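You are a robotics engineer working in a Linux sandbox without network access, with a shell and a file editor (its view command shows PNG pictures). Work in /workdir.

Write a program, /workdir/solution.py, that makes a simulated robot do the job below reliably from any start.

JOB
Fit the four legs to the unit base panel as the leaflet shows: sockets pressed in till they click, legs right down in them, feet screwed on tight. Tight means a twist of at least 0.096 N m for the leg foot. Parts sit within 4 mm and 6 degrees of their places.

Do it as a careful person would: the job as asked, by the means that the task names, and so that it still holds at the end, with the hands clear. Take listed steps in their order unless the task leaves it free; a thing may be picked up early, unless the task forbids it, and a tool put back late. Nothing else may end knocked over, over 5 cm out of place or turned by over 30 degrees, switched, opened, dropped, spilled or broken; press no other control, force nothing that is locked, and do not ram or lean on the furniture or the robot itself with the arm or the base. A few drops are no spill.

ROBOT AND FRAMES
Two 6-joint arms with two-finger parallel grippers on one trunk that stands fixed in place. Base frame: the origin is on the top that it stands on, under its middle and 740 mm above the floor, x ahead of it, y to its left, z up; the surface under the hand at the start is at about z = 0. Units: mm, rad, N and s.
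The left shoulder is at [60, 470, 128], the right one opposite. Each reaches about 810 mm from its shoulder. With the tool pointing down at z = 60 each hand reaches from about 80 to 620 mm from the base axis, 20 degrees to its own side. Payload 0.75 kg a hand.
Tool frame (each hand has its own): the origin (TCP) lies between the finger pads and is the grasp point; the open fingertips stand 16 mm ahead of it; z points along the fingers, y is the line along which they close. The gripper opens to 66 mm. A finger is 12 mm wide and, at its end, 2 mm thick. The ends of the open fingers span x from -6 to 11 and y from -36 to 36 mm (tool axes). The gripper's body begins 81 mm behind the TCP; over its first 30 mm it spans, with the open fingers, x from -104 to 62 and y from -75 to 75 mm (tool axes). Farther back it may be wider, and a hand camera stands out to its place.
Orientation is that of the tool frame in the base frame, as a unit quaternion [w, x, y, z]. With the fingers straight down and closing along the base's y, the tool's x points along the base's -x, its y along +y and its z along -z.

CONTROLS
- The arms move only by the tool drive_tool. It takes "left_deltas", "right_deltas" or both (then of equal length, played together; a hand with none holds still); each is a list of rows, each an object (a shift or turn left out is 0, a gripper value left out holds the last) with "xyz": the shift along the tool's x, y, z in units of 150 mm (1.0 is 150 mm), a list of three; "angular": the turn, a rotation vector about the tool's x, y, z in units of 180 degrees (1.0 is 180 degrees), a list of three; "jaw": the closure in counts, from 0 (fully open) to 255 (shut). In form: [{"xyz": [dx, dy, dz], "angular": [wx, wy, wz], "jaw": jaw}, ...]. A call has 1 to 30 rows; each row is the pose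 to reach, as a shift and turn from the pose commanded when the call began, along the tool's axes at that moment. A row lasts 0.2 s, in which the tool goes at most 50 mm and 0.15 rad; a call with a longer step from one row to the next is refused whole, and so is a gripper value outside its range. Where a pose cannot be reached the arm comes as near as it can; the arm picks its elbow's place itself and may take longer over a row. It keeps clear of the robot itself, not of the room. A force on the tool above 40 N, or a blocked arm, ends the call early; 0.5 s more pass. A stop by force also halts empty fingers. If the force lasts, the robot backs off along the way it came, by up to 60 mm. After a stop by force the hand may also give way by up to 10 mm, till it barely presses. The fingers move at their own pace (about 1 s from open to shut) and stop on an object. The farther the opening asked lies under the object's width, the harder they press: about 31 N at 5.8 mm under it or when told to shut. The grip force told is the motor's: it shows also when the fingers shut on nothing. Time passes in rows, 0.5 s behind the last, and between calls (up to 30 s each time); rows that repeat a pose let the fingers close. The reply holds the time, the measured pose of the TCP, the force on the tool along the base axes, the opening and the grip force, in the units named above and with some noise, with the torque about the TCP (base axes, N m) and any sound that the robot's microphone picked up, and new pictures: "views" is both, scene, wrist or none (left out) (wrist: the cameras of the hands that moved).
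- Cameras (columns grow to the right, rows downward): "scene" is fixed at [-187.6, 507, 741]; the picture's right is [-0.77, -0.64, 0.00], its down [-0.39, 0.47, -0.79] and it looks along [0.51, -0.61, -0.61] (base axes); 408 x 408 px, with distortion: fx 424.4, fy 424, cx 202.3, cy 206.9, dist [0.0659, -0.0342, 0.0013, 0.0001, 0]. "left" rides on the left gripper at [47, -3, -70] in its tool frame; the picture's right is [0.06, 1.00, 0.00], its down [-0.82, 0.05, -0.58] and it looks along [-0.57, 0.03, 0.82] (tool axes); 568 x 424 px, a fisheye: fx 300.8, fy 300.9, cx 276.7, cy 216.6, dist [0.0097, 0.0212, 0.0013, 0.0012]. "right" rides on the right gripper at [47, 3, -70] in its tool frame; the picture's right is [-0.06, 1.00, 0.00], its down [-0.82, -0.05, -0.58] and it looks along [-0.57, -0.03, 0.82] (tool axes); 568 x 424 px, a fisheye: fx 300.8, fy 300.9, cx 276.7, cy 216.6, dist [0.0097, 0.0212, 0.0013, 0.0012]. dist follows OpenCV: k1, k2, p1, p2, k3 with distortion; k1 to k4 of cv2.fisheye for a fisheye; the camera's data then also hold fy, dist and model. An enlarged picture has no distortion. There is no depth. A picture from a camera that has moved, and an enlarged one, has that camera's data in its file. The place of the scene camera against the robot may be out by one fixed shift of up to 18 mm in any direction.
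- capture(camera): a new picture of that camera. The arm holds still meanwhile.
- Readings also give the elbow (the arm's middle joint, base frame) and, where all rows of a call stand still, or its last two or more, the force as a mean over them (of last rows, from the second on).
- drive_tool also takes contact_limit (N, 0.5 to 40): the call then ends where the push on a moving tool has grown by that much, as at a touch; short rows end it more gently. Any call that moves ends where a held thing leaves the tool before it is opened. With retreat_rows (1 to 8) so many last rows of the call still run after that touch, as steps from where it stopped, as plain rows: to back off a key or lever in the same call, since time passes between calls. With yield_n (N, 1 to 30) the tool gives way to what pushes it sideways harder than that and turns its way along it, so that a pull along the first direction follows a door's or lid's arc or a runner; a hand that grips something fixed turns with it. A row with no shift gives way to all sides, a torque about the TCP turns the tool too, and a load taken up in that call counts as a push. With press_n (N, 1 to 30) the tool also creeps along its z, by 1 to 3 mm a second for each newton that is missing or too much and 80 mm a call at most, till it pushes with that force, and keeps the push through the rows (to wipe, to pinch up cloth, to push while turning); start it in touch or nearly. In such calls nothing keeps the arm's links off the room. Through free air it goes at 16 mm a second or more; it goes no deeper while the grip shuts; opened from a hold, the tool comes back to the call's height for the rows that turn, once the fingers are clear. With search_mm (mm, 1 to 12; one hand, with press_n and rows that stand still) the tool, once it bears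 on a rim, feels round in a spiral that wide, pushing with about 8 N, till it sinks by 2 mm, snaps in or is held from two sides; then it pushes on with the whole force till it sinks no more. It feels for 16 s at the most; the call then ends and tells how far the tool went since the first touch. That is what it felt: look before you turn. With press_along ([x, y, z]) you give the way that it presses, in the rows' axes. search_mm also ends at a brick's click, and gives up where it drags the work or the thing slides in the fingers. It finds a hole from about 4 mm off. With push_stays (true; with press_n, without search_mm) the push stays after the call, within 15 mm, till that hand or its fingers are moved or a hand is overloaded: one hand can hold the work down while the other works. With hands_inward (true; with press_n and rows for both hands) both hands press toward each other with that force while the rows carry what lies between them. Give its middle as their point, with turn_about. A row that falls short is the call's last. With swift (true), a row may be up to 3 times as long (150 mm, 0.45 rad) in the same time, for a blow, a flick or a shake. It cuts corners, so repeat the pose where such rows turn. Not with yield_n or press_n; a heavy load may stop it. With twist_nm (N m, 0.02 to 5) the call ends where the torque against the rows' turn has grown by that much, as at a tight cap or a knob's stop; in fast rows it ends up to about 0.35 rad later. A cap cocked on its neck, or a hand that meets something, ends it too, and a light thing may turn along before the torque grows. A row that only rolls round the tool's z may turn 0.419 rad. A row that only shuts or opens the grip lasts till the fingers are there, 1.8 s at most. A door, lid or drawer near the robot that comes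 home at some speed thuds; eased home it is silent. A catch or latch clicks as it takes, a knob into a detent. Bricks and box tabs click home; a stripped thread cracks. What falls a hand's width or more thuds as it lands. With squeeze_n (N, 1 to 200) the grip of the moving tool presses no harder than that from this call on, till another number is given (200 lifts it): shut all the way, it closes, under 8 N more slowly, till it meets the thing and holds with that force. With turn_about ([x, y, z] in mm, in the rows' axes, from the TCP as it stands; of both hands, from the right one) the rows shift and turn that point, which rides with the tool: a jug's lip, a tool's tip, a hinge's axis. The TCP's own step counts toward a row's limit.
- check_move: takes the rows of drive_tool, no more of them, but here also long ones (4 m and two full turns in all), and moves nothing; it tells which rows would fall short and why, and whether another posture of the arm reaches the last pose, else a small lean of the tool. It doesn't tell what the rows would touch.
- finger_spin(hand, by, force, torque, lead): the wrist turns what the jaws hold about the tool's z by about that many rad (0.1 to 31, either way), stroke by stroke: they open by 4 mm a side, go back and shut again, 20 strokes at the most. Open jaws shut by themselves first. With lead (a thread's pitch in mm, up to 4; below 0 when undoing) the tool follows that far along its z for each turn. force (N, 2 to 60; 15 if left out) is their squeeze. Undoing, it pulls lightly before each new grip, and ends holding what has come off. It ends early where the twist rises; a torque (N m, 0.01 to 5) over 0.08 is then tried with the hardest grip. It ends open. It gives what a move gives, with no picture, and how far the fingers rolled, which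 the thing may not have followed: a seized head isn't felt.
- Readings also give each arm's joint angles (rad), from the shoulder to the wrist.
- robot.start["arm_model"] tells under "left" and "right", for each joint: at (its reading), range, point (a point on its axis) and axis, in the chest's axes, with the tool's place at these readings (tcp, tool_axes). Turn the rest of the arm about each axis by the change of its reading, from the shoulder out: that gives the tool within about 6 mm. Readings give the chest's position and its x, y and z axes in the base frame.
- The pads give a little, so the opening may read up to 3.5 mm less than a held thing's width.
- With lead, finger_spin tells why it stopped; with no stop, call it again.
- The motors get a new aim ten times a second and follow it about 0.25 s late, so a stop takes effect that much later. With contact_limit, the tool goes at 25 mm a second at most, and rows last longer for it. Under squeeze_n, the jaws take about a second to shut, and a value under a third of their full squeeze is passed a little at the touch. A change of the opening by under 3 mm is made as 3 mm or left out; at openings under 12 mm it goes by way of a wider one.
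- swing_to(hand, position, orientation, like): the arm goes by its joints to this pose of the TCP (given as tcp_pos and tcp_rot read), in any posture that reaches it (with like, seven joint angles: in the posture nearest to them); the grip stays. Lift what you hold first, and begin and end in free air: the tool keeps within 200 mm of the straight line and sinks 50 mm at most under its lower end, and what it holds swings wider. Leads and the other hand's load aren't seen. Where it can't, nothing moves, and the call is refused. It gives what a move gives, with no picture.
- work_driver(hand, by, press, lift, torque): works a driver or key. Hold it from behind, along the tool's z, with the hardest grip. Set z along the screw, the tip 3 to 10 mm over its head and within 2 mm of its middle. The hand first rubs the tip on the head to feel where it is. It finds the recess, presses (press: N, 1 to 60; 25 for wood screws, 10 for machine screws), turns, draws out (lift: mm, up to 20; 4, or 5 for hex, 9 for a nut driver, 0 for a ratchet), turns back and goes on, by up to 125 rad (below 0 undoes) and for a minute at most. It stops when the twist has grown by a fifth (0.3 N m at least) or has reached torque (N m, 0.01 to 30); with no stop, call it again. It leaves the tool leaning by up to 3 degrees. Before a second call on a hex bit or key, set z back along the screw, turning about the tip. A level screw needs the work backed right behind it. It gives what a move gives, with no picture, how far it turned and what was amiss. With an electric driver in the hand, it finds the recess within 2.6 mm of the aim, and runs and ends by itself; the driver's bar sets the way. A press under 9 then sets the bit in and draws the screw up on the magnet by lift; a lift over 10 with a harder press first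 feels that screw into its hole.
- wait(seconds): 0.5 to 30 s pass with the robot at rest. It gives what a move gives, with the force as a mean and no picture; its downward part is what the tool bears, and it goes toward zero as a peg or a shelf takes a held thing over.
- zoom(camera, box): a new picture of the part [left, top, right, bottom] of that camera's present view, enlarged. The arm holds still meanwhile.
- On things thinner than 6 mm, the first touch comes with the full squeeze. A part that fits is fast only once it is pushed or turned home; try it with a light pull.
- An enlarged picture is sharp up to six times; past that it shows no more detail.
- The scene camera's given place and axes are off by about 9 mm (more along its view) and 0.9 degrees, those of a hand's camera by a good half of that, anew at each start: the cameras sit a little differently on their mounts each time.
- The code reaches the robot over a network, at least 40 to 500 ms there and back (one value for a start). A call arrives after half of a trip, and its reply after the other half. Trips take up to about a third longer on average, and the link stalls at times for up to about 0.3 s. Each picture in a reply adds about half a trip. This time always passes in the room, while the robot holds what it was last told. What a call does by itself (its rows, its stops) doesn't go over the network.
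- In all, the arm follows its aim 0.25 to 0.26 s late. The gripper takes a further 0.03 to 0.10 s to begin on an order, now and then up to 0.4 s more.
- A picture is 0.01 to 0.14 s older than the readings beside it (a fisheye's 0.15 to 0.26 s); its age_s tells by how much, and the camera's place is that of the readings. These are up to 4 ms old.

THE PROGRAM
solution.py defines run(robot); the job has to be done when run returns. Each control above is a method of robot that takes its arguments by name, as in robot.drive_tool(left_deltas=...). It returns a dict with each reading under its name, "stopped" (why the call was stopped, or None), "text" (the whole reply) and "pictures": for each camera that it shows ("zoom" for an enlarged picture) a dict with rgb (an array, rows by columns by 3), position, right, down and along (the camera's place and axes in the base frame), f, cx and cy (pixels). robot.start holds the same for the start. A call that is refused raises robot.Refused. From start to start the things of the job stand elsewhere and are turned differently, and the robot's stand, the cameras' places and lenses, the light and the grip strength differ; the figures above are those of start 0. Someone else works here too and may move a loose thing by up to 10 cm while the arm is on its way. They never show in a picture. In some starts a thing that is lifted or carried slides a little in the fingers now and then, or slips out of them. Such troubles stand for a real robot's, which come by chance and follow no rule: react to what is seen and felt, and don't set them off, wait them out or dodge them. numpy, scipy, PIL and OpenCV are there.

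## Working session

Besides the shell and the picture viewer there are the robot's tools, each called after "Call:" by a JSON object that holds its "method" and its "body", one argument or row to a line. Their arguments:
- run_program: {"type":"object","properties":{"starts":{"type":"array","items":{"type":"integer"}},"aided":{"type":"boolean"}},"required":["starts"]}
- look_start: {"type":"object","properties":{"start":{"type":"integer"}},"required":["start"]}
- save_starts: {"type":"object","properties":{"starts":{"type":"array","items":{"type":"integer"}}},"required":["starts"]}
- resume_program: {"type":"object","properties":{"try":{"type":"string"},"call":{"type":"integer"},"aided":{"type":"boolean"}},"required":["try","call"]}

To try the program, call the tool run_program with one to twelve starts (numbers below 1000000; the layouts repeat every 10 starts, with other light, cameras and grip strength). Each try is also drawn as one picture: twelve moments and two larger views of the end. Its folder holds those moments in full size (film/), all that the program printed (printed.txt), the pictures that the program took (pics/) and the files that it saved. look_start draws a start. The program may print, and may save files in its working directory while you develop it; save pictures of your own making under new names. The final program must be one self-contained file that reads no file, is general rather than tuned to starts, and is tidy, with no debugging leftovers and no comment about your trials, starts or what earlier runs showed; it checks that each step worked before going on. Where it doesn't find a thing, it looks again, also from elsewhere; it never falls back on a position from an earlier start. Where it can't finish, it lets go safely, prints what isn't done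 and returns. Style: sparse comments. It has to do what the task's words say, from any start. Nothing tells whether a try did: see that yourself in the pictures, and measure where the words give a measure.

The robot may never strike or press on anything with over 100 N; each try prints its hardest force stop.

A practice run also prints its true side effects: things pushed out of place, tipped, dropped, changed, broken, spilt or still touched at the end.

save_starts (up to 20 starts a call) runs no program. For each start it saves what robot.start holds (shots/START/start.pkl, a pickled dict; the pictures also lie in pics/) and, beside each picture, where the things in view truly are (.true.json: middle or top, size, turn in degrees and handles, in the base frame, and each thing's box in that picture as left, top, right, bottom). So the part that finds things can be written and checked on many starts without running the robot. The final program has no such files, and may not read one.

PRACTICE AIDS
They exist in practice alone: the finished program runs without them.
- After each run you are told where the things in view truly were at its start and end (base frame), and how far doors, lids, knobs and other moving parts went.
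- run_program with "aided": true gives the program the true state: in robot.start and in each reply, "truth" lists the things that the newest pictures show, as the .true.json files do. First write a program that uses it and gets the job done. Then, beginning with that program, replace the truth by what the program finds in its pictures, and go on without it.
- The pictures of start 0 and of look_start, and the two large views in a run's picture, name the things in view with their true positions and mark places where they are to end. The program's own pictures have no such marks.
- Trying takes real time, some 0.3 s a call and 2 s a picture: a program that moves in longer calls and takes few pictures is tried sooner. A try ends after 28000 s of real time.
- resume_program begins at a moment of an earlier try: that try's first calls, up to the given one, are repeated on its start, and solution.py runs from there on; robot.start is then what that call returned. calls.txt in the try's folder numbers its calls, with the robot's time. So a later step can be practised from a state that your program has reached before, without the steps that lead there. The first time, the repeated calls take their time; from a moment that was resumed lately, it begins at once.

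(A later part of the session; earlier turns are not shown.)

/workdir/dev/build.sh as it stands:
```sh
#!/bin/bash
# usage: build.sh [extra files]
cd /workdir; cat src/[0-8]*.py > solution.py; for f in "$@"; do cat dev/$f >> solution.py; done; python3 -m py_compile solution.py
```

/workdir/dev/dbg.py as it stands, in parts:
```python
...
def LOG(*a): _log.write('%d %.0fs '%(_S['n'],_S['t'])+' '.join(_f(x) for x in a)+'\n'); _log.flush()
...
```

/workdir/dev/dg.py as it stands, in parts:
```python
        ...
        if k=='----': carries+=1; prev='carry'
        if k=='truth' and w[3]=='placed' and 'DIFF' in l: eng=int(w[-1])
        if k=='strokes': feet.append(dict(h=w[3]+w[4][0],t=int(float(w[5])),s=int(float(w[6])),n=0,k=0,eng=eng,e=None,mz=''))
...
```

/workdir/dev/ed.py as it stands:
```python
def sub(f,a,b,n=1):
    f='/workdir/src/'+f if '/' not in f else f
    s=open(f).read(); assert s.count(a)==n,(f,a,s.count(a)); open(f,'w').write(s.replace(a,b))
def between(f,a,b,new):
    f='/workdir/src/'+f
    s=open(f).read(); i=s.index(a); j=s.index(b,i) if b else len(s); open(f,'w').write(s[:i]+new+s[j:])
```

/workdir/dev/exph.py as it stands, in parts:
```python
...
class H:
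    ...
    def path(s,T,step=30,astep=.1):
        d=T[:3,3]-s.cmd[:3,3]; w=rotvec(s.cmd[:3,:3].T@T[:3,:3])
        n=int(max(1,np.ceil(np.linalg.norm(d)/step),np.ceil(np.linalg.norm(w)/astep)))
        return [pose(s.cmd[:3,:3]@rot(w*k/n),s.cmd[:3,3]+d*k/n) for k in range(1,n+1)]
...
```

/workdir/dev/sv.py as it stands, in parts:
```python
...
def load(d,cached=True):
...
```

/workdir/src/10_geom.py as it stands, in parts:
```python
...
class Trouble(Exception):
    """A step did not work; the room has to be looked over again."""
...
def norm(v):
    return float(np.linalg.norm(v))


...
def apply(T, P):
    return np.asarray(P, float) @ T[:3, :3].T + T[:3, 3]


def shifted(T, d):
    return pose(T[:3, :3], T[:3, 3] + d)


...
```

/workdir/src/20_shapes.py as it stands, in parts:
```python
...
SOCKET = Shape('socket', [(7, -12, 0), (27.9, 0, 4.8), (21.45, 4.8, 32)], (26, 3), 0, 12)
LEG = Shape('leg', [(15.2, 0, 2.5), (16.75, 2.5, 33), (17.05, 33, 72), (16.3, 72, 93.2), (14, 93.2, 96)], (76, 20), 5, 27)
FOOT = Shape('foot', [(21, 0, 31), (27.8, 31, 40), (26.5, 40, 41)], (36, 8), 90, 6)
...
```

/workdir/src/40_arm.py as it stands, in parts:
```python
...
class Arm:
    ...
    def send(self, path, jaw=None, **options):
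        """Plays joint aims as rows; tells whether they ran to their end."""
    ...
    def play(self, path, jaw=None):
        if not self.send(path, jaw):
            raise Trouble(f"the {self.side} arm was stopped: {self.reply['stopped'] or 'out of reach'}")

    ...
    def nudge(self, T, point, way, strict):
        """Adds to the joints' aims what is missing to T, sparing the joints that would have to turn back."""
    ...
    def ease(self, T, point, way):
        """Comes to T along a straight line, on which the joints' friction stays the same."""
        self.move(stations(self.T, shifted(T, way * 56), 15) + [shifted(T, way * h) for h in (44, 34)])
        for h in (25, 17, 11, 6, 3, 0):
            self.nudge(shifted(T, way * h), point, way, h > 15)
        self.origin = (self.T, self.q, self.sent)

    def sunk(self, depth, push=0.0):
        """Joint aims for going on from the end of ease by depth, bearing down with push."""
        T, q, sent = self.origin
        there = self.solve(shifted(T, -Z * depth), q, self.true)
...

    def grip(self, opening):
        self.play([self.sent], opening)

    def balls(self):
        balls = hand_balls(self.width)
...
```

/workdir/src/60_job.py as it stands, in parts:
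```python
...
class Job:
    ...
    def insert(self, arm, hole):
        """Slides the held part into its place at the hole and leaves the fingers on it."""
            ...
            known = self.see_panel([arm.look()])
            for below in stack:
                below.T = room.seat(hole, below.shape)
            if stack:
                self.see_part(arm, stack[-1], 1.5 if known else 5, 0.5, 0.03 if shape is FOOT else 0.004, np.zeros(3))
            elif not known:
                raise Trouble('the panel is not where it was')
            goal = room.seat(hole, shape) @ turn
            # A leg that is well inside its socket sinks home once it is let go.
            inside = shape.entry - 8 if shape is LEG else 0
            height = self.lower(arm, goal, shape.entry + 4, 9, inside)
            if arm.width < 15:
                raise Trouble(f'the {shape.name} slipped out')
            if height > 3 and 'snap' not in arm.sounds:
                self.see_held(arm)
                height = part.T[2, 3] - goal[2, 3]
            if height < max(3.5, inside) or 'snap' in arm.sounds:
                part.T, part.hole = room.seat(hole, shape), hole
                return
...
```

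```bash
cd /workdir; awk '$1>=177 && $1<=380' runs/029_start33/log.txt | grep -v -e sunk -e truth -e ' over ' -e STOCK | cut -c1-150 | head -60; python3 - <<'E'
import pickle
L=pickle.load(open('runs/029_start33/log.pkl','rb'))
last=None
for i,(name,kw,r) in enumerate(L[:380]):
    for t in r.get('truth') or []:
        if 'socket' in t['name'] and t['centre'][0]>510:
            c=[round(x) for x in t['centre']]
            if c!=last: print(i+1,round(r['t']),c,t['tilt'],t['yaw']); last=c
E
```

```text
177 226s panel 1376 0.95 [-0.2 -0.2 -0.   0.1 -0.1 -0. ]
177 226s ---- carry socket 3 left [420.8 139.   28.1] 30.00 False
180 235s see socket 125 0.99 [ 0.   0.5 -0.  -0.2  0.  -0. ]
187 242s at [-0.2 -0.2  0.3  0.  -0.4  0.1]
189 245s held
191 246s see socket 95 0.99 [ 0.5 -0.5  1.5 -0.  -0.  -0. ]
192 249s held
194 250s see socket 89 0.98 [ 0.1 -0.8  0.1 -0.   0.  -0. ]
195 250s panel 54 0.95 [-0.3 -0.3 -0.4  0.1 -0.  -0.1]
211 269s    ! drive_tool heard: snap
211 269s press 19 True snap None [ -1.9   3.6 -17.6   0.8   0.9  -0.1]
215 273s see socket 126 0.99 [-1.   1.7  0.5 -0.  -0.1  0. ]
216 273s ---- carry socket 1 left [336.5 222.7  28.2] 15.00 False
219 278s see socket 115 1.00 [ 0.1  0.2  0.4 -0.2 -0.1 -0. ]
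226 285s at [ 0.3  0.5 -1.2  0.3  0.5  0. ]
228 289s held
230 289s see socket 73 0.92 [ 0.6 -0.3  0.6 -0.  -0.   0. ]
231 292s held
233 293s see socket 88 1.00 [ 0.2 -1.4 -0.1 -0.   0.  -0. ]
234 293s panel 195 0.96 [-0.3  1.4 -0.1  0.   0.   0.4]
249 311s    ! drive_tool heard: snap
249 311s press 19 True snap None [  0.5  -0.8 -16.4  -0.3  -0.4  -0.1]
253 315s see socket 114 0.99 [ 0.2 -0.3  1.  -0.2 -0.1  0. ]
254 315s ---- carry socket 2 right [337.  139.   28.1] 45.00 False
258 327s see socket 113 0.87 [-1.   1.   1.1  1.  -0.4 -0. ]
265 333s at [ 0.3  0.3  0.9 -0.1 -0.  -0.4]
267 337s held
269 338s see socket 94 0.94 [ 0.4  0.4  1.6  0.1 -0.3  0. ]
271 346s held
273 347s see socket 71 0.96 [-0.1  0.  -0.9 -0.1 -0.2 -0. ]
274 347s panel 106 0.96 [ 0.2  0.3  0.1  0.   0.1 -0.1]
288 362s    ! drive_tool heard: snap
289 364s    ! drive_tool right hand out of reach, approached as far as the arm can: row 1 (row 1: the arm can't take that pose from this posture; shor
289 364s #### trouble the right arm was stopped: out of reach
353 441s panel 872 0.99 [-1.7  0.4  0.2 -0.1  0.1 -0.2]
353 441s ---- carry socket 0 left [556.3 212.1  20.8] 37.00 [397.  -76.2  30.2]
356 452s see socket 122 0.96 [-1.1  2.3  1.6 -1.7  0.6 -0.3]
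363 459s at [ 1.3 -1.   1.9 -0.3 -0.4  0.2]
365 463s held
367 463s see socket 93 0.96 [ 0.1  1.3  1.3 -0.2 -0.1  0. ]
368 470s held
370 471s see socket 81 0.96 [-0.2  0.5 -2.6  0.1 -0.  -0. ]
1 1 [528, 110, 22] 0 168.0
106 143 [558, 169, 22] 28 165.0
111 147 [558, 170, 22] 29 165.0
112 148 [559, 171, 22] 28 166.0
115 153 [556, 179, 22] 28 162.0
126 168 [556, 180, 22] 28 162.0
147 192 [556, 181, 22] 28 162.0
163 211 [556, 182, 22] 28 162.0
172 222 [556, 183, 22] 28 162.0
178 234 [556, 184, 22] 28 162.0
182 238 [556, 185, 22] 28 162.0
190 246 [556, 186, 22] 28 162.0
192 249 [557, 186, 22] 28 162.0
204 258 [557, 187, 22] 28 162.0
209 265 [557, 188, 22] 28 162.0
213 272 [557, 189, 22] 28 162.0
218 278 [557, 190, 22] 28 162.0
227 287 [557, 191, 22] 28 162.0Traceback (most recent call last):
  File "<stdin>", line 8, in <module>
KeyError: 't'
```

```bash
cd /workdir; python3 - <<'E'
import sys; sys.path.insert(0,'dev')
from ed import *
sub('40_arm.py',"""    def grip(self, opening):
        self.play([self.sent], opening)
""","""    def grip(self, opening):
        if not self.send([self.sent], opening) and self.reply['stopped']:
            raise Trouble(f"the {self.side} fingers were stopped: {self.reply['stopped']}")
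""")
sub('40_arm.py',"""            self.nudge(shifted(T, way * h), point, way, h > 15)
""","""            self.nudge(shifted(T, way * h), point, way, h > 15)
            short = (apply(self.T, point) - apply(T, point)) @ way - h
            if short > 3: LOG('short', h, short)
            if short > 10:
                raise Trouble(f'something is in the way of the {self.side} hand')
""")
sub('60_job.py',"""            # A leg that is well inside its socket sinks home once it is let go.
            inside = shape.entry - 8 if shape is LEG else 0
""","""            # A leg that is well inside its socket sinks home once it is let go.
            inside = {SOCKET: 0, LEG: shape.entry - 8, FOOT: 2.5}[shape]
""")
s=open('dev/dg.py').read()
s=s.replace("if k=='truth' and w[3]=='placed' and 'DIFF' in l","if k=='short': weak.append('short %s@%s'%(w[4],w[3]))\n        if k=='truth' and w[3] in('placed','over') and 'DIFF' in l")
open('dev/dg.py','w').write(s)
E
dev/build.sh dbg.py
```

```text
(no output)
```

Call:
{"method": "run_program", "body": {
  "starts": [36,37,38,39,40,41,42,43,44,45],
  "aided": true
}}

```text
start 36: the program ran to its end; ended at 1630 s after 1199 calls; force stops 0; side effects: none; picture: runs/030_start36/film.png
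truly, at the start (base frame, mm): unit leg middle [134.0, -322.0, 48.0], turned -169.0 degrees; unit leg middle [351.0, -395.0, 48.0], turned -82.0 degrees; unit leg middle [505.0, -333.0, 48.0], turned 151.0 degrees; unit leg middle [572.0, -308.0, 48.0], turned -151.0 degrees; leg socket middle [445.0, 339.0, 22.0], turned -98.0 degrees; leg foot middle [493.0, -436.0, 21.0], turned 91.0 degrees; leg socket middle [461.0, 130.0, 22.0], turned 169.0 degrees; leg foot middle [217.0, -371.0, 21.0], turned 28.0 degrees; leg socket middle [153.0, 149.0, 22.0], turned -20.0 degrees; leg foot middle [297.0, -518.0, 21.0], turned -110.0 degrees; leg socket middle [266.0, 180.0, 22.0], turned 128.0 degrees; leg foot middle [494.0, -559.0, 21.0], turned -135.0 degrees
truly, at the end (base frame, mm): unit leg middle [316.0, -243.0, 71.0], turned -96.0 degrees; unit leg middle [469.0, 41.0, 71.0], turned -63.0 degrees; unit leg middle [309.0, 37.0, 71.0], turned 89.0 degrees; unit leg middle [476.0, -239.0, 71.0], turned 113.0 degrees; leg socket middle [316.0, -243.0, 28.0], turned -34.0 degrees; leg foot middle [476.0, -239.0, 122.0], turned 15.0 degrees; leg socket middle [476.0, -239.0, 28.0], turned 177.0 degrees; leg foot middle [316.0, -243.0, 122.0], turned -88.0 degrees; leg socket middle [309.0, 37.0, 28.0], turned -5.0 degrees; leg foot middle [469.0, 41.0, 122.0], turned -81.0 degrees; leg socket middle [468.0, 41.0, 28.0], turned -111.0 degrees; leg foot middle [309.0, 37.0, 122.0], turned -171.0 degrees
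All sockets, legs and feet are fitted.

start 37: the program ran to its end; ended at 1715 s after 1199 calls; force stops 0; side effects: none; picture: runs/030_start37/film.png
truly, at the start (base frame, mm): unit leg middle [61.0, -328.0, 48.0], turned -172.0 degrees; unit leg middle [269.0, -408.0, 48.0], turned 168.0 degrees; unit leg middle [384.0, -418.0, 48.0], turned -102.0 degrees; unit leg middle [439.0, -407.0, 48.0], turned -96.0 degrees; leg socket middle [372.0, 222.0, 28.0], turned -90.0 degrees; leg foot middle [241.0, -530.0, 21.0], turned 90.0 degrees; leg socket middle [372.0, 138.0, 28.0], turned -90.0 degrees; leg foot middle [152.0, -230.0, 21.0], turned -56.0 degrees; leg socket middle [164.0, 198.0, 22.0], turned 167.0 degrees; leg foot middle [487.0, -497.0, 21.0], turned -47.0 degrees; leg socket middle [288.0, 138.0, 28.0], turned -90.0 degrees; leg foot middle [350.0, -642.0, 21.0], turned 95.0 degrees; unit base panel middle [350.0, -150.0, 9.0], turned -90.0 degrees
truly, at the end (base frame, mm): unit leg middle [263.0, -289.0, 71.0], turned 23.0 degrees; unit leg middle [423.0, -291.0, 71.0], turned 64.0 degrees; unit leg middle [426.0, -11.0, 71.0], turned 151.0 degrees; unit leg middle [266.0, -8.0, 71.0], turned -149.0 degrees; leg socket middle [266.0, -9.0, 28.0], turned -120.0 degrees; leg foot middle [263.0, -289.0, 122.0], turned 50.0 degrees; leg socket middle [422.0, -291.0, 28.0], turned -141.0 degrees; leg foot middle [266.0, -8.0, 122.0], turned -169.0 degrees; leg socket middle [262.0, -289.0, 28.0], turned -76.0 degrees; leg foot middle [426.0, -11.0, 122.0], turned -126.0 degrees; leg socket middle [426.0, -11.0, 28.0], turned 137.0 degrees; leg foot middle [423.0, -291.0, 122.0], turned 51.0 degrees; unit base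 panel middle [344.0, -150.0, 9.0], turned -91.0 degrees
Trouble: a leg is not where it was
All sockets, legs and feet are fitted.

start 38: the program ran to its end; ended at 1957 s after 1366 calls; force stops 0; side effects: none; picture: runs/030_start38/film.png
truly, at the start (base frame, mm): unit leg middle [215.0, -415.0, 48.0], turned -108.0 degrees; unit leg middle [367.0, -423.0, 48.0], turned -151.0 degrees; unit leg middle [435.0, -379.0, 48.0], turned -87.0 degrees; unit leg middle [520.0, -400.0, 48.0], turned -100.0 degrees; leg socket middle [425.0, 283.0, 23.0], turned 25.0 degrees; leg foot middle [233.0, -506.0, 21.0], turned -119.0 degrees; leg socket middle [486.0, 182.0, 22.0], turned -68.0 degrees; leg foot middle [576.0, -613.0, 21.0], turned -146.0 degrees; leg socket middle [271.0, 225.0, 22.0], turned -172.0 degrees; leg foot middle [480.0, -520.0, 21.0], turned -7.0 degrees; leg socket middle [338.0, 138.0, 28.0], turned -90.0 degrees; leg foot middle [221.0, -599.0, 21.0], turned 70.0 degrees; unit base panel middle [400.0, -150.0, 9.0], turned -90.0 degrees
truly, at the end (base frame, mm): unit leg middle [318.0, -294.0, 71.0], turned -50.0 degrees; unit leg middle [494.0, -23.0, 71.0], turned 69.0 degrees; unit leg middle [478.0, -303.0, 71.0], turned 121.0 degrees; unit leg middle [334.0, -14.0, 71.0], turned 58.0 degrees; leg socket middle [478.0, -303.0, 28.0], turned -137.0 degrees; leg foot middle [318.0, -294.0, 122.0], turned 170.0 degrees; leg socket middle [494.0, -23.0, 28.0], turned -111.0 degrees; leg foot middle [494.0, -23.0, 122.0], turned 110.0 degrees; leg socket middle [318.0, -294.0, 28.0], turned -52.0 degrees; leg foot middle [334.0, -14.0, 122.0], turned 161.0 degrees; leg socket middle [334.0, -14.0, 28.0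], turned -107.0 degrees; leg foot middle [478.0, -303.0, 122.0], turned -41.0 degrees; unit base panel middle [406.0, -159.0, 9.0], turned -93.0 degrees
Trouble: a leg is not where it was
All sockets, legs and feet are fitted.

start 39: the program ran to its end; ended at 1804 s after 1319 calls; force stops 0; side effects: none; picture: runs/030_start39/film.png
truly, at the start (base frame, mm): unit leg middle [285.0, -426.0, 48.0], turned -65.0 degrees; unit leg middle [350.0, -430.0, 48.0], turned -62.0 degrees; unit leg middle [433.0, -450.0, 48.0], turned 100.0 degrees; unit leg middle [420.0, -389.0, 48.0], turned -63.0 degrees; leg socket middle [424.0, 291.0, 22.0], turned -125.0 degrees; leg foot middle [211.0, -461.0, 21.0], turned 87.0 degrees; leg socket middle [491.0, 138.0, 22.0], turned -7.0 degrees; leg foot middle [156.0, -269.0, 21.0], turned 154.0 degrees; leg socket middle [227.0, 113.0, 22.0], turned 84.0 degrees; leg foot middle [531.0, -490.0, 21.0], turned -36.0 degrees; leg socket middle [338.0, 138.0, 28.0], turned -90.0 degrees; leg foot middle [705.0, -452.0, 21.0], turned 65.0 degrees; unit base panel middle [400.0, -150.0, 9.0], turned -90.0 degrees
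truly, at the end (base frame, mm): unit leg middle [475.0, -292.0, 71.0], turned -167.0 degrees; unit leg middle [315.0, -290.0, 71.0], turned -149.0 degrees; unit leg middle [477.0, -11.0, 71.0], turned -154.0 degrees; unit leg middle [317.0, -10.0, 71.0], turned 89.0 degrees; leg socket middle [475.0, -291.0, 28.0], turned 55.0 degrees; leg foot middle [475.0, -292.0, 122.0], turned 11.0 degrees; leg socket middle [315.0, -290.0, 28.0], turned -77.0 degrees; leg foot middle [317.0, -10.0, 122.0], turned 176.0 degrees; leg socket middle [477.0, -11.0, 28.0], turned 50.0 degrees; leg foot middle [477.0, -11.0, 122.0], turned 101.0 degrees; leg socket middle [317.0, -10.0, 28.0], turned -106.0 degrees; leg foot middle [315.0, -290.0, 122.0], turned -41.0 degrees; unit base panel middle [396.0, -151.0, 9.0], turned -90.0 degrees
Trouble: the fingers missed the foot
All sockets, legs and feet are fitted.

start 40: the program ran to its end; ended at 1841 s after 1297 calls; force stops 1, the hardest at 41 N; side effects: none; picture: runs/030_start40/film.png
truly, at the start (base frame, mm): unit leg middle [376.0, -496.0, 48.0], turned 143.0 degrees; unit leg middle [270.0, -415.0, 48.0], turned -88.0 degrees; unit leg middle [475.0, -380.0, 48.0], turned -103.0 degrees; unit leg middle [568.0, -394.0, 48.0], turned -180.0 degrees; leg socket middle [439.0, 293.0, 22.0], turned 123.0 degrees; leg foot middle [417.0, -670.0, 21.0], turned -141.0 degrees; leg socket middle [501.0, 120.0, 22.0], turned 113.0 degrees; leg foot middle [149.0, -296.0, 21.0], turned -32.0 degrees; leg socket middle [274.0, 215.0, 22.0], turned -89.0 degrees; leg foot middle [493.0, -486.0, 21.0], turned -34.0 degrees; leg socket middle [338.0, 138.0, 28.0], turned -90.0 degrees; leg foot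 middle [689.0, -534.0, 21.0], turned 80.0 degrees; unit base panel middle [400.0, -150.0, 9.0], turned -90.0 degrees; leaflet middle [698.0, -135.0, 133.0], turned -89.0 degrees
truly, at the end (base frame, mm): unit leg middle [318.0, -293.0, 71.0], turned 72.0 degrees; unit leg middle [478.0, -298.0, 71.0], turned 175.0 degrees; unit leg middle [326.0, -13.0, 71.0], turned 143.0 degrees; unit leg middle [486.0, -18.0, 71.0], turned 42.0 degrees; leg socket middle [326.0, -13.0, 28.0], turned 86.0 degrees; leg foot middle [478.0, -298.0, 122.0], turned 154.0 degrees; leg socket middle [486.0, -18.0, 28.0], turned 147.0 degrees; leg foot middle [318.0, -293.0, 122.0], turned -154.0 degrees; leg socket middle [318.0, -293.0, 28.0], turned 23.0 degrees; leg foot middle [326.0, -13.0, 122.0], turned -137.0 degrees; leg socket middle [478.0, -298.0, 28.0], turned 107.0 degrees; leg foot middle [486.0, -18.0, 122.0], turned -33.0 degrees; unit base panel middle [402.0, -156.0, 9.0], turned -92.0 degrees
Trouble: a socket is not where it was
All sockets, legs and feet are fitted.

start 41: the program ran to its end; ended at 2178 s after 1248 calls; force stops 0; side effects: none; picture: runs/030_start41/film.png
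truly, at the start (base frame, mm): unit leg middle [252.0, -438.0, 48.0], turned 76.0 degrees; unit leg middle [337.0, -387.0, 48.0], turned -113.0 degrees; unit leg middle [412.0, -398.0, 48.0], turned 125.0 degrees; unit leg middle [453.0, -471.0, 48.0], turned -70.0 degrees; leg socket middle [483.0, 222.0, 22.0], turned -99.0 degrees; leg foot middle [135.0, -345.0, 21.0], turned 62.0 degrees; leg socket middle [483.0, 141.0, 22.0], turned 5.0 degrees; leg foot middle [218.0, -217.0, 21.0], turned 174.0 degrees; leg socket middle [275.0, 213.0, 22.0], turned -97.0 degrees; leg foot middle [551.0, -507.0, 21.0], turned 157.0 degrees; leg socket middle [338.0, 138.0, 28.0], turned -90.0 degrees; leg foot middle [338.0, -520.0, 21.0], turned -51.0 degrees; unit base panel middle [400.0, -150.0, 9.0], turned -90.0 degrees
truly, at the end (base frame, mm): unit leg middle [317.0, -291.0, 71.0], turned 30.0 degrees; unit leg middle [480.0, -12.0, 71.0], turned 130.0 degrees; unit leg middle [320.0, -10.0, 71.0], turned -74.0 degrees; unit leg middle [478.0, -292.0, 71.0], turned -159.0 degrees; leg socket middle [480.0, -12.0, 28.0], turned -151.0 degrees; leg foot middle [317.0, -291.0, 122.0], turned -22.0 degrees; leg socket middle [477.0, -292.0, 28.0], turned -75.0 degrees; leg foot middle [478.0, -292.0, 122.0], turned 36.0 degrees; leg socket middle [317.0, -291.0, 28.0], turned 1.0 degrees; leg foot middle [320.0, -10.0, 122.0], turned -23.0 degrees; leg socket middle [320.0, -11.0, 28.0], turned -106.0 degrees; leg foot middle [480.0, -12.0, 122.0], turned 62.0 degrees; unit base panel middle [399.0, -151.0, 9.0], turned -91.0 degrees
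All sockets, legs and feet are fitted.

start 42: the program ran to its end; ended at 1994 s after 1359 calls; force stops 0; side effects: none; picture: runs/030_start42/film.png
truly, at the start (base frame, mm): unit leg middle [227.0, -431.0, 48.0], turned -118.0 degrees; unit leg middle [355.0, -399.0, 48.0], turned 173.0 degrees; unit leg middle [426.0, -377.0, 48.0], turned -100.0 degrees; unit leg middle [604.0, -337.0, 48.0], turned -77.0 degrees; leg socket middle [422.0, 222.0, 28.0], turned -90.0 degrees; leg foot middle [203.0, -580.0, 21.0], turned 84.0 degrees; leg socket middle [422.0, 138.0, 28.0], turned -90.0 degrees; leg foot middle [139.0, -276.0, 21.0], turned -113.0 degrees; leg socket middle [192.0, 240.0, 22.0], turned -131.0 degrees; leg foot middle [459.0, -480.0, 21.0], turned 156.0 degrees; leg socket middle [338.0, 138.0, 28.0], turned -90.0 degrees; leg foot middle [434.0, -619.0, 21.0], turned -167.0 degrees; unit base panel middle [400.0, -150.0, 9.0], turned -90.0 degrees
truly, at the end (base frame, mm): unit leg middle [320.0, -299.0, 71.0], turned 10.0 degrees; unit leg middle [330.0, -19.0, 71.0], turned -31.0 degrees; unit leg middle [480.0, -305.0, 71.0], turned 163.0 degrees; unit leg middle [490.0, -25.0, 71.0], turned 128.0 degrees; leg socket middle [490.0, -25.0, 28.0], turned -122.0 degrees; leg foot middle [480.0, -305.0, 122.0], turned -48.0 degrees; leg socket middle [331.0, -20.0, 28.0], turned -113.0 degrees; leg foot middle [320.0, -299.0, 122.0], turned 122.0 degrees; leg socket middle [320.0, -299.0, 28.0], turned -11.0 degrees; leg foot middle [490.0, -25.0, 122.0], turned 153.0 degrees; leg socket middle [480.0, -305.0, 28.0], turned 114.0 degrees; leg foot middle [330.0, -19.0, 122.0], turned 20.0 degrees; unit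 base panel middle [405.0, -162.0, 9.0], turned -92.0 degrees
Trouble: the fingers missed the foot
All sockets, legs and feet are fitted.

start 43: the program ran to its end; ended at 1664 s after 1257 calls; force stops 0; side effects: none; picture: runs/030_start43/film.png
truly, at the start (base frame, mm): unit leg middle [165.0, -298.0, 48.0], turned -123.0 degrees; unit leg middle [380.0, -447.0, 48.0], turned -68.0 degrees; unit leg middle [415.0, -386.0, 48.0], turned 92.0 degrees; unit leg middle [490.0, -405.0, 48.0], turned -150.0 degrees; leg socket middle [528.0, 110.0, 22.0], turned 168.0 degrees; leg foot middle [198.0, -459.0, 21.0], turned 25.0 degrees; leg socket middle [422.0, 138.0, 28.0], turned -90.0 degrees; leg foot middle [705.0, -360.0, 21.0], turned 14.0 degrees; leg socket middle [338.0, 222.0, 28.0], turned -90.0 degrees; leg foot middle [401.0, -577.0, 21.0], turned -80.0 degrees; leg socket middle [338.0, 138.0, 28.0], turned -90.0 degrees; leg foot middle [670.0, -554.0, 21.0], turned 111.0 degrees; unit base panel middle [400.0, -150.0, 9.0], turned -90.0 degrees
truly, at the end (base frame, mm): unit leg middle [316.0, -293.0, 71.0], turned 129.0 degrees; unit leg middle [478.0, -14.0, 71.0], turned 164.0 degrees; unit leg middle [476.0, -295.0, 71.0], turned -52.0 degrees; unit leg middle [318.0, -13.0, 71.0], turned 8.0 degrees; leg socket middle [478.0, -15.0, 28.0], turned 148.0 degrees; leg foot middle [316.0, -293.0, 122.0], turned -4.0 degrees; leg socket middle [476.0, -295.0, 28.0], turned -145.0 degrees; leg foot middle [476.0, -295.0, 122.0], turned -156.0 degrees; leg socket middle [316.0, -293.0, 28.0], turned 90.0 degrees; leg foot middle [318.0, -13.0, 122.0], turned 109.0 degrees; leg socket middle [318.0, -13.0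, 28.0], turned -105.0 degrees; leg foot middle [478.0, -14.0, 122.0], turned 5.0 degrees; unit base panel middle [397.0, -154.0, 9.0], turned -90.0 degrees
All sockets, legs and feet are fitted.

start 44: the program ran to its end; ended at 1553 s after 1215 calls; force stops 0; side effects: none; picture: runs/030_start44/film.png
truly, at the start (base frame, mm): unit leg middle [196.0, -270.0, 48.0], turned 128.0 degrees; unit leg middle [323.0, -399.0, 48.0], turned 66.0 degrees; unit leg middle [392.0, -393.0, 48.0], turned -89.0 degrees; unit leg middle [436.0, -444.0, 48.0], turned -97.0 degrees; leg socket middle [476.0, 278.0, 22.0], turned 62.0 degrees; leg foot middle [215.0, -477.0, 21.0], turned -84.0 degrees; leg socket middle [422.0, 138.0, 28.0], turned -90.0 degrees; leg foot middle [435.0, -640.0, 21.0], turned -5.0 degrees; leg socket middle [338.0, 222.0, 28.0], turned -90.0 degrees; leg foot middle [400.0, -537.0, 21.0], turned 0.0 degrees; leg socket middle [316.0, 73.0, 22.0], turned 0.0 degrees; leg foot middle [519.0, -511.0, 21.0], turned -135.0 degrees; unit base panel middle [400.0, -150.0, 9.0], turned -90.0 degrees
truly, at the end (base frame, mm): unit leg middle [319.0, -10.0, 71.0], turned -8.0 degrees; unit leg middle [480.0, -12.0, 71.0], turned -57.0 degrees; unit leg middle [317.0, -291.0, 71.0], turned -172.0 degrees; unit leg middle [477.0, -292.0, 71.0], turned -166.0 degrees; leg socket middle [477.0, -292.0, 28.0], turned -76.0 degrees; leg foot middle [317.0, -291.0, 122.0], turned -157.0 degrees; leg socket middle [320.0, -11.0, 28.0], turned -118.0 degrees; leg foot middle [319.0, -10.0, 122.0], turned -65.0 degrees; leg socket middle [317.0, -291.0, 28.0], turned 13.0 degrees; leg foot middle [480.0, -12.0, 122.0],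 turned 21.0 degrees; leg socket middle [480.0, -12.0, 28.0], turned 36.0 degrees; leg foot middle [477.0, -292.0, 122.0], turned 155.0 degrees; unit base panel middle [398.0, -151.0, 9.0], turned -91.0 degrees
All sockets, legs and feet are fitted.

start 45: the program ran to its end; ended at 1805 s after 1347 calls; force stops 0; side effects: none; picture: runs/030_start45/film.png
truly, at the start (base frame, mm): unit leg middle [125.0, -312.0, 48.0], turned 107.0 degrees; unit leg middle [292.0, -416.0, 48.0], turned 36.0 degrees; unit leg middle [436.0, -423.0, 48.0], turned -101.0 degrees; unit leg middle [668.0, -377.0, 48.0], turned 80.0 degrees; leg socket middle [580.0, 241.0, 22.0], turned -153.0 degrees; leg foot middle [238.0, -519.0, 21.0], turned 58.0 degrees; leg socket middle [490.0, 144.0, 22.0], turned 72.0 degrees; leg foot middle [379.0, -631.0, 21.0], turned -54.0 degrees; leg socket middle [458.0, 333.0, 22.0], turned -174.0 degrees; leg foot middle [515.0, -536.0, 21.0], turned 61.0 degrees; leg socket middle [338.0, 138.0, 28.0], turned -90.0 degrees; leg foot middle [750.0, -400.0, 21.0], turned 142.0 degrees; unit base panel middle [400.0, -150.0, 9.0], turned -90.0 degrees
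truly, at the end (base frame, mm): unit leg middle [318.0, -298.0, 71.0], turned 176.0 degrees; unit leg middle [334.0, -18.0, 71.0], turned -171.0 degrees; unit leg middle [478.0, -307.0, 71.0], turned 165.0 degrees; unit leg middle [493.0, -27.0, 71.0], turned -51.0 degrees; leg socket middle [478.0, -306.0, 28.0], turned 134.0 degrees; leg foot middle [478.0, -307.0, 122.0], turned -66.0 degrees; leg socket middle [494.0, -27.0, 28.0], turned 14.0 degrees; leg foot middle [334.0, -18.0, 122.0], turned 141.0 degrees; leg socket middle [318.0, -297.0, 28.0], turned -5.0 degrees; leg foot middle [493.0, -27.0, 122.0], turned 46.0 degrees; leg socket middle [334.0, -18.0, 28.0], turned -111.0 degrees; leg foot middle [318.0, -298.0, 122.0], turned 61.0 degrees; unit base panel middle [406.0, -162.0, 9.0], turned -93.0 degrees
Trouble: a leg is not where it was
All sockets, legs and feet are fitted.
```

```bash
cd /workdir; python3 dev/dg.py 030 | cut -c1-260; cat > dev/tr.py <<'E'
import sys,glob,pickle,re,numpy as np
# context of each trouble, with true jumps of parts
for d in sorted(sum([glob.glob('/workdir/runs/%s*'%a) for a in sys.argv[1:]],[])):
    L=open(d+'/log.txt').read().split('\n')
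    for i,l in enumerate(L):
        if '####' in l or ('!' in l and 'force' in l):
            print('==',d.split('/')[-1]); print('\n'.join(re.sub(' +',' ',x)[:170] for x in L[max(0,i-5):i+1] if 'STOCK' not in x))
E
python3 dev/tr.py 030
```

```text
== 030_start36 ['1198', '1625s']
   carries 14 | 3l t44 s120 n11 k1 short=0 T 0.42/-52 | 1l t0 s190 n7 k1 short=1 T 0.02/-33 | 2r t0 s190 n7 k1 short=1 T 0.27/35 | 0r t0 s190 n7 k1 short=0 T 0.55/51
   weak short 3.01@25, 361:leg 118/0.73, short 3.83@25, short 5.23@17, short 4.42@17, short 4.32@11, short 3.33@0, short 3.26@6
== 030_start37 ['1198', '1710s']
   414 #### trouble a leg is not where it was
   carries 13 | 3r t37 s130 n10 k1 short=0 T 0.33/36 | 1r t0 s190 n7 k1 short=0 T 0.22/38 | 2r t0 s190 n7 k1 short=0 T 0.27/43 | 0r t0 s190 n7 k1 short=0 T 0.12/37
   weak 274:leg 123/0.64, short 3.68@6, short 3.83@3, short 4.86@3, short 3.52@6, short 3.00@6, short 3.63@17, short 3.02@3
   moved 250:held socket 1mm 5deg
== 030_start38 ['1365', '1952s']
   898 #### trouble a leg is not where it was
   carries 15 | 3r t44 s110 n12 k1 short=0 T 0.42/42 | 1r t30 s160 n9 k1 short=0 T 0.24/36 | 2r t0 s190 n8 k2 short=0 T 0.24/23 | 0r t0 s190 n7 k1 short=0 T 0.27/32
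   weak 309:leg 127/0.68, short 3.55@6, short 4.21@25, short 3.48@0, short 3.15@6, short 3.07@6, short 3.34@17, 898:leg 0/0.00
   moved 177:socket 2mm 8deg, 708:leg 9mm 1deg
== 030_start39 ['1318', '1800s']
   883 #### trouble the fingers missed the foot
   carries 15 | 3r t44 s110 n12 k1 short=0 T 0.41/39 | 1r t20 s160 n9 k1 short=0 T 0.22/22 | 2r t0 s190 n7 k1 short=0 T 0.38/38 | 0r t0 s190 n7 k1 short=-1 T 0.34/47
   weak short 4.86@11, short 3.14@17, 313:leg 131/0.66, short 3.97@25, short 6.52@17, short 3.61@6, short 3.37@0, short 3.22@17
== 030_start40 ['1296', '1837s']
   105 #### trouble a socket is not where it was
   carries 14 | 3r t44 s110 n12 k1 short=0 T 0.33/56 | 1r t30 s170 n8 k1 short=-1 T 0.31/41 | 2r t0 s190 n7 k1 short=0 T 0.20/36 | 0r t0 s190 n7 k1 short=1 T 0.62/56
   weak 105:socket 7/0.06, short 3.38@11, 258:socket 75/0.74, short 5.46@6, short 4.37@3, short 4.61@25, short 4.59@11, short 4.13@0
   moved 105:socket 11mm 0deg
== 030_start41 ['1247', '2171s']
   carries 14 | 3r t44 s120 n11 k1 short=0 T 0.44/37 | 1r t20 s160 n9 k1 short=0 T 0.16/26 | 2r t0 s190 n7 k1 short=0 T 0.31/33 | 0r t0 s190 n7 k1 short=1 T 0.33/44
   weak 328:leg 136/0.72, short 5.69@25, short 3.21@17, short 3.30@11, short 4.94@0, short 4.11@6, short 3.90@11, short 3.13@17
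== 030_start42 ['1358', '1990s']
   862 #### trouble the fingers missed the foot
   carries 14 | 3r t44 s110 n12 k1 short=0 T 0.45/43 | 1r t20 s160 n9 k1 short=1 T 0.21/32 | 2r t0 s190 n7 k1 short=1 T 0.30/39 | 0r t0 s190 n7 k1 short=-1 T 0.48/53
   weak short 3.35@3, short 3.31@25, short 4.34@6, short 3.42@11, short 3.09@11, short 3.97@17, short 3.36@17
== 030_start43 ['1256', '1659s']
   carries 14 | 3r t44 s110 n12 k1 short=1 T 0.43/54 | 1r t20 s160 n9 k1 short=0 T 0.17/26 | 2r t0 s190 n8 k2 short=1 T 0.41/54 | 0r t0 s190 n7 k1 short=0 T 0.41/51
   weak short 3.60@17, short 6.59@25, short 5.50@17, short 3.13@0, short 3.90@17, short 3.20@6, short 3.83@17, 1048:foot 77/0.70
== 030_start44 ['1214', '1547s']
   carries 14 | 3r t44 s120 n11 k1 short=-1 T 0.52/57 | 1r t30 s170 n8 k1 short=0 T 0.46/56 | 2r t0 s190 n7 k1 short=1 T 0.49/54 | 0r t0 s190 n7 k1 short=0 T 0.25/26
   weak 301:leg 135/0.71, short 3.18@11, short 3.07@6, short 3.34@11
== 030_start45 ['1346', '1801s']
   898 #### trouble a leg is not where it was
   carries 15 | 3r t44 s110 n12 k1 short=0 T 0.37/52 | 1r t30 s160 n9 k1 short=-1 T 0.22/22 | 2r t0 s190 n7 k1 short=0 T 0.30/43 | 0r t0 s190 n7 k1 short=0 T 0.37/40
   weak short 3.01@11, short 3.63@6, short 3.83@17, short 3.08@6, short 3.73@17, short 3.50@11, 898:leg 9/0.15, short 4.36@17
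   moved 709:leg 9mm 1deg
== 030_start37
407 536s sunk 0 22.84
408 538s sunk 0 14.53
409 539s sunk 0 5.87
410 540s sunk 0 0.18
414 545s see leg 28 1.00 [ 0.2 0. 1.6 -0. 0. 0. ]
414 545s #### trouble a leg is not where it was
== 030_start38
893 1272s see foot 90 0.98 [ 0.5 1. 0.5 0.2 -0.1 0. ]
894 1276s held
896 1277s see foot 82 0.91 [ 0.3 0.5 0. 0.1 -0. -0. ]
897 1277s panel 6 0.07 [ 2.5 0.1 0. -0. -0. 0.1]
898 1277s see leg 0 0.00 [ 3.2 -5.6 0. 0. 0. 0. ]
898 1277s #### trouble a leg is not where it was
== 030_start39
867 1172s stroke 1.91 [ 1.3 -0.8 -13. ] True 0.22 q6 22 F1 -1.2 [-2.4 -0.5 1.5]
871 1176s truth stroke foot [318, -14, 122] y177 t0; leg [318, -14, 71] y90 t0; socket [318, -14, 28] y-105 t0; panel [398, -154, 9] y-90 t0; DIFF 87
871 1176s ---- carry foot 2 right [ 213.5 -461.4 21. ] 30.00 False
875 1184s see foot 89 0.87 [ 0.5 0.3 0.7 -0.1 0. -0. ]
882 1191s at [ 0.6 -0.7 -0.1 -0.3 0.2 -0.5]
883 1192s #### trouble the fingers missed the foot
== 030_start40
102 125s panel 1404 0.97 [ 0.1 0.4 0.4 -0.1 0.1 -0. ]
102 125s ---- carry socket 3 left [501. 118.1 21.8] 30.00 False
105 158s see socket 7 0.06 [-11.2 1.3 0.1 0. -0. 0. ]
105 158s #### trouble a socket is not where it was
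== 030_start40
262 362s panel 100 0.93 [ 0.6 1.1 0.2 0. -0. 0.1]
269 370s over [-0. 0. -0.4 -0. 0. -0.2]
270 370s truth over socket [479, -290, 44] y115 t0; panel [400, -149, 9] y-90 t0; 
271 372s sunk 0 6.67
272 373s sunk 0 0.89
273 376s ! drive_tool heard: snap | stopped in row 9 (right hand): the force on the tool passed its limit at 41 N (the readings are from after the stop)
== 030_start42
846 1227s stroke 1.71 [ 1.3 -0.8 -13. ] True 0.21 q6 32 F1 -0.3 [ 4.8 -5.2 1.4]
850 1232s truth stroke foot [330, -19, 122] y20 t0; leg [330, -19, 71] y-31 t0; socket [331, -20, 28] y-113 t0; panel [405, -163, 9] y-92 t0; DIFF 51
850 1232s ---- carry foot 2 right [ 144.9 -274.7 20.4] 0.00 False
854 1237s see foot 93 0.91 [ 0.2 -0.3 0.5 -0. -0.1 -0. ]
861 1245s at [-0.6 -0.6 -0.4 -0.1 0. 0.1]
862 1246s #### trouble the fingers missed the foot
== 030_start45
893 1187s see foot 60 0.94 [-0.2 0.1 0.5 0.1 -0. 0. ]
894 1192s held
896 1192s see foot 56 1.00 [ 0.1 0.5 0.7 0. -0.1 -0. ]
897 1192s panel 16 0.14 [ 2.8 0.2 0.2 -0. -0. -0.5]
898 1192s see leg 9 0.15 [-0.4 -0.1 -0. 0. -0.1 0. ]
898 1192s #### trouble a leg is not where it was
```

```bash
cd /workdir; cat > dev/jump.py <<'E'
import sys,glob,pickle,numpy as np
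# loose things that moved while no hand was near
for d in sorted(sum([glob.glob('/workdir/runs/%s*'%a) for a in sys.argv[1:]],[])):
    L=pickle.load(open(d+'/log.pkl','rb')); last={}; tcp=None; held=-99
    for i,(name,kw,r) in enumerate(L):
        if min(r.get('left_width',66),r.get('right_width',66))<62: held=i
        T=r.get('truth') or []
        for kind in('socket','unit leg','foot','panel'):
            P=np.array([t['centre'] for t in T if kind in t['name'] and not(kind=='unit leg' and 'socket' in t['name'])],float)
            if len(P)!=(1 if kind=='panel' else 4): continue
            if kind in last and last[kind][0]>held:
                D=np.linalg.norm(P[:,None]-last[kind][1][None],axis=-1)
                if D.min(1).max()>12: print(d[-7:],i+1,kind,last[kind][1][D.min(0).argmax()].round(),'->',P[D.min(1).argmax()].round())
            last[kind]=(i,P)
E
python3 dev/jump.py 029 030; python3 - <<'E'
import pickle
for s,n in ((39,883),(42,862)):
    L=pickle.load(open('/workdir/runs/030_start%d/log.pkl'%s,'rb'))
    for i in range(n-9,n+2):
        r=L[i-1][2]; print(i,r.get('right_tcp_pos'),r.get('right_width'),[[round(x) for x in t['centre']] for t in r.get('truth') or [] if 'foot' in t['name'] and t['centre'][2]<100])
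E
```

```text
start31 338 unit leg [478. -10.  86.] -> [478.  -8.  71.]
start33 106 socket [528. 110.  22.] -> [558. 169.  22.]
start33 453 unit leg [477.  -8.  85.] -> [478.  -8.  71.]
start33 529 unit leg [ 478. -288.   89.] -> [ 478. -288.   71.]
start34 441 unit leg [ 479. -287.   85.] -> [ 479. -287.   71.]
start35 386 unit leg [318.  -9.  84.] -> [318.  -8.  71.]
start39 418 unit leg [ 479. -291.   87.] -> [ 478. -292.   71.]
start40 103 socket [501. 120.  22.] -> [522. 179.  23.]
start41 398 unit leg [316.  -8.  86.] -> [317.  -7.  71.]
start42 855 foot [ 139. -276.   21.] -> [ 170. -337.   21.]
start43 424 unit leg [ 479. -288.   86.] -> [ 479. -288.   71.]
start44 412 unit leg [ 479. -289.   86.] -> [ 479. -289.   71.]
874 [248.5, -463.2, 103.9] 65.7 [[211, -461, 21]]
875 None None [[211, -461, 21]]
876 [231.7, -462.3, 67.0] 65.7 [[268, -529, 21]]
877 [224.8, -462.9, 59.9] 65.7 [[268, -529, 21]]
878 [221.7, -464.1, 54.0] 65.7 [[268, -529, 21]]
879 [217.0, -465.0, 47.7] 65.7 [[268, -529, 21]]
880 [214.9, -464.3, 43.3] 65.7 [[268, -529, 21]]
881 [213.7, -464.2, 41.0] 65.7 [[268, -529, 21]]
882 [211.7, -463.4, 38.3] 65.7 [[268, -529, 21]]
883 [210.9, -463.5, 38.0] 0.0 [[268, -529, 21]]
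884 [211.0, -463.7, 38.1] 66.1 [[268, -529, 21]]
853 [140.5, -281.0, 115.2] 66.0 [[203, -580, 21], [139, -276, 21]]
854 None None [[203, -580, 21], [139, -276, 21]]
855 [140.7, -284.1, 70.9] 66.0 [[203, -580, 21], [170, -337, 21]]
856 [140.9, -284.5, 59.8] 66.0 [[203, -580, 21], [171, -340, 21]]
857 [141.0, -284.7, 52.3] 66.0 [[203, -580, 21], [171, -340, 21]]
858 [141.2, -284.5, 47.5] 66.0 [[203, -580, 21], [171, -340, 21]]
859 [140.9, -285.4, 41.4] 66.0 [[203, -580, 21], [171, -340, 21]]
860 [141.3, -285.2, 38.5] 66.0 [[203, -580, 21], [171, -340, 21]]
861 [141.8, -284.2, 36.0] 66.0 [[203, -580, 21], [171, -340, 21]]
862 [140.8, -284.2, 34.9] 0.0 [[203, -580, 21], [171, -340, 21]]
863 [140.6, -284.2, 34.8] 66.0 [[203, -580, 21], [171, -340, 21]]
```

```bash
cd /workdir; cat dev/jr.py; ls runs/030_start38/pics | sed -n '1,3p'; ls runs/030_start38/pics | grep -e ^89
```

```text
exec(open('/workdir/dev/lib.py').read())
import os
class Run:
    def __init__(s,d):
        s.d=d=glob.glob('/workdir/runs/'+d+'*')[0]; s.log=pickle.load(open(d+'/log.pkl','rb')); s.arms={}
        s.n0=int(open(d+'/n0.txt').read()) if os.path.exists(d+'/n0.txt') else 0
        s.states=pickle.load(open(d+'/states.pkl','rb')); st=s.states[max(s.states)]; s.panel=st['panel']; s.parts=st['parts']
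        for dic in st['arms']:
            a=Arm.__new__(Arm); a.__dict__.update(dic); s.arms[a.side]=a; a.wide['rgb']=np.full((424,568,3),100,np.uint8)
        fs=[f for f in sorted(glob.glob(d+'/pics/*.png'),key=lambda f:int(os.path.basename(f).split('_')[0]))]
        ks=[i for i,(n,kw,r) in enumerate(s.log) if n in('capture','zoom')]
        s.files={k+1+s.n0:f for k,f in zip(ks,fs[len(fs)-len(ks):])}
    def call(s,n): return s.log[n-1-s.n0]
    def room(s,n):
        st=s.states[max(k for k in s.states if k<=n)]; r=Room([a.shoulder for a in s.arms.values()]); r.panel,r.leaflet,r.vacated,r.unknown=st['panel'],st['leaflet'],st['vacated'],False
        for name,T,hole,done,_ in st['parts']:
            p=Part(next(x for x in SHAPES if x.name==name),T); p.hole,p.done=hole,done; r.parts.append(p)
        return r
    def arm(s,n,side):
        a=s.arms[side]
        r=next(r for _,_,r in s.log[:n-s.n0][::-1] if side+'_tcp_pos' in r); a.take(r); return a
    def view(s,n):
        f=s.files[n]; pic=json.load(open(f[:-4]+'.json')); pic['rgb']=cv2.imread(f)[...,::-1]
        if 'f' not in pic: pic['f']=pic['fx']
        a=s.arm(n,s.call(n)[1]['camera']); v=View(pic,a.T@a.mount,a.q); v.hide_fingers(a.T,a.width); v.tool=a.T; v.width=a.width
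        return v
    def survey(s,a,b): return [s.view(n) for n in s.files if a<n<=b and s.call(n)[0]=='capture' and s.call(n)[1]['camera']!='scene']
    def sheet(s,ns,cols=4,f=.5):
        ims=[]
        for n in ns:
            im=gam(cv2.imread(s.files[n])[...,::-1],.6); cv2.putText(im,str(n),(5,25),0,.9,(0,0,255),2); ims.append(im)
        sheet(ims,cols,f=f)
def overlay(v,S,T,col=(0,0,255),im=None):
    im=gam(v.rgb,.6) if im is None else im
    p=v.project(apply(T,S.outline(apply(inv(T),v.T[:3,3]))[0])); dots(im,p[v.sees(p)],col); return im
000_left.json
000_left.png
000_right.json
895_scene.json
895_scene.png
898_zoom.json
898_zoom.png
```

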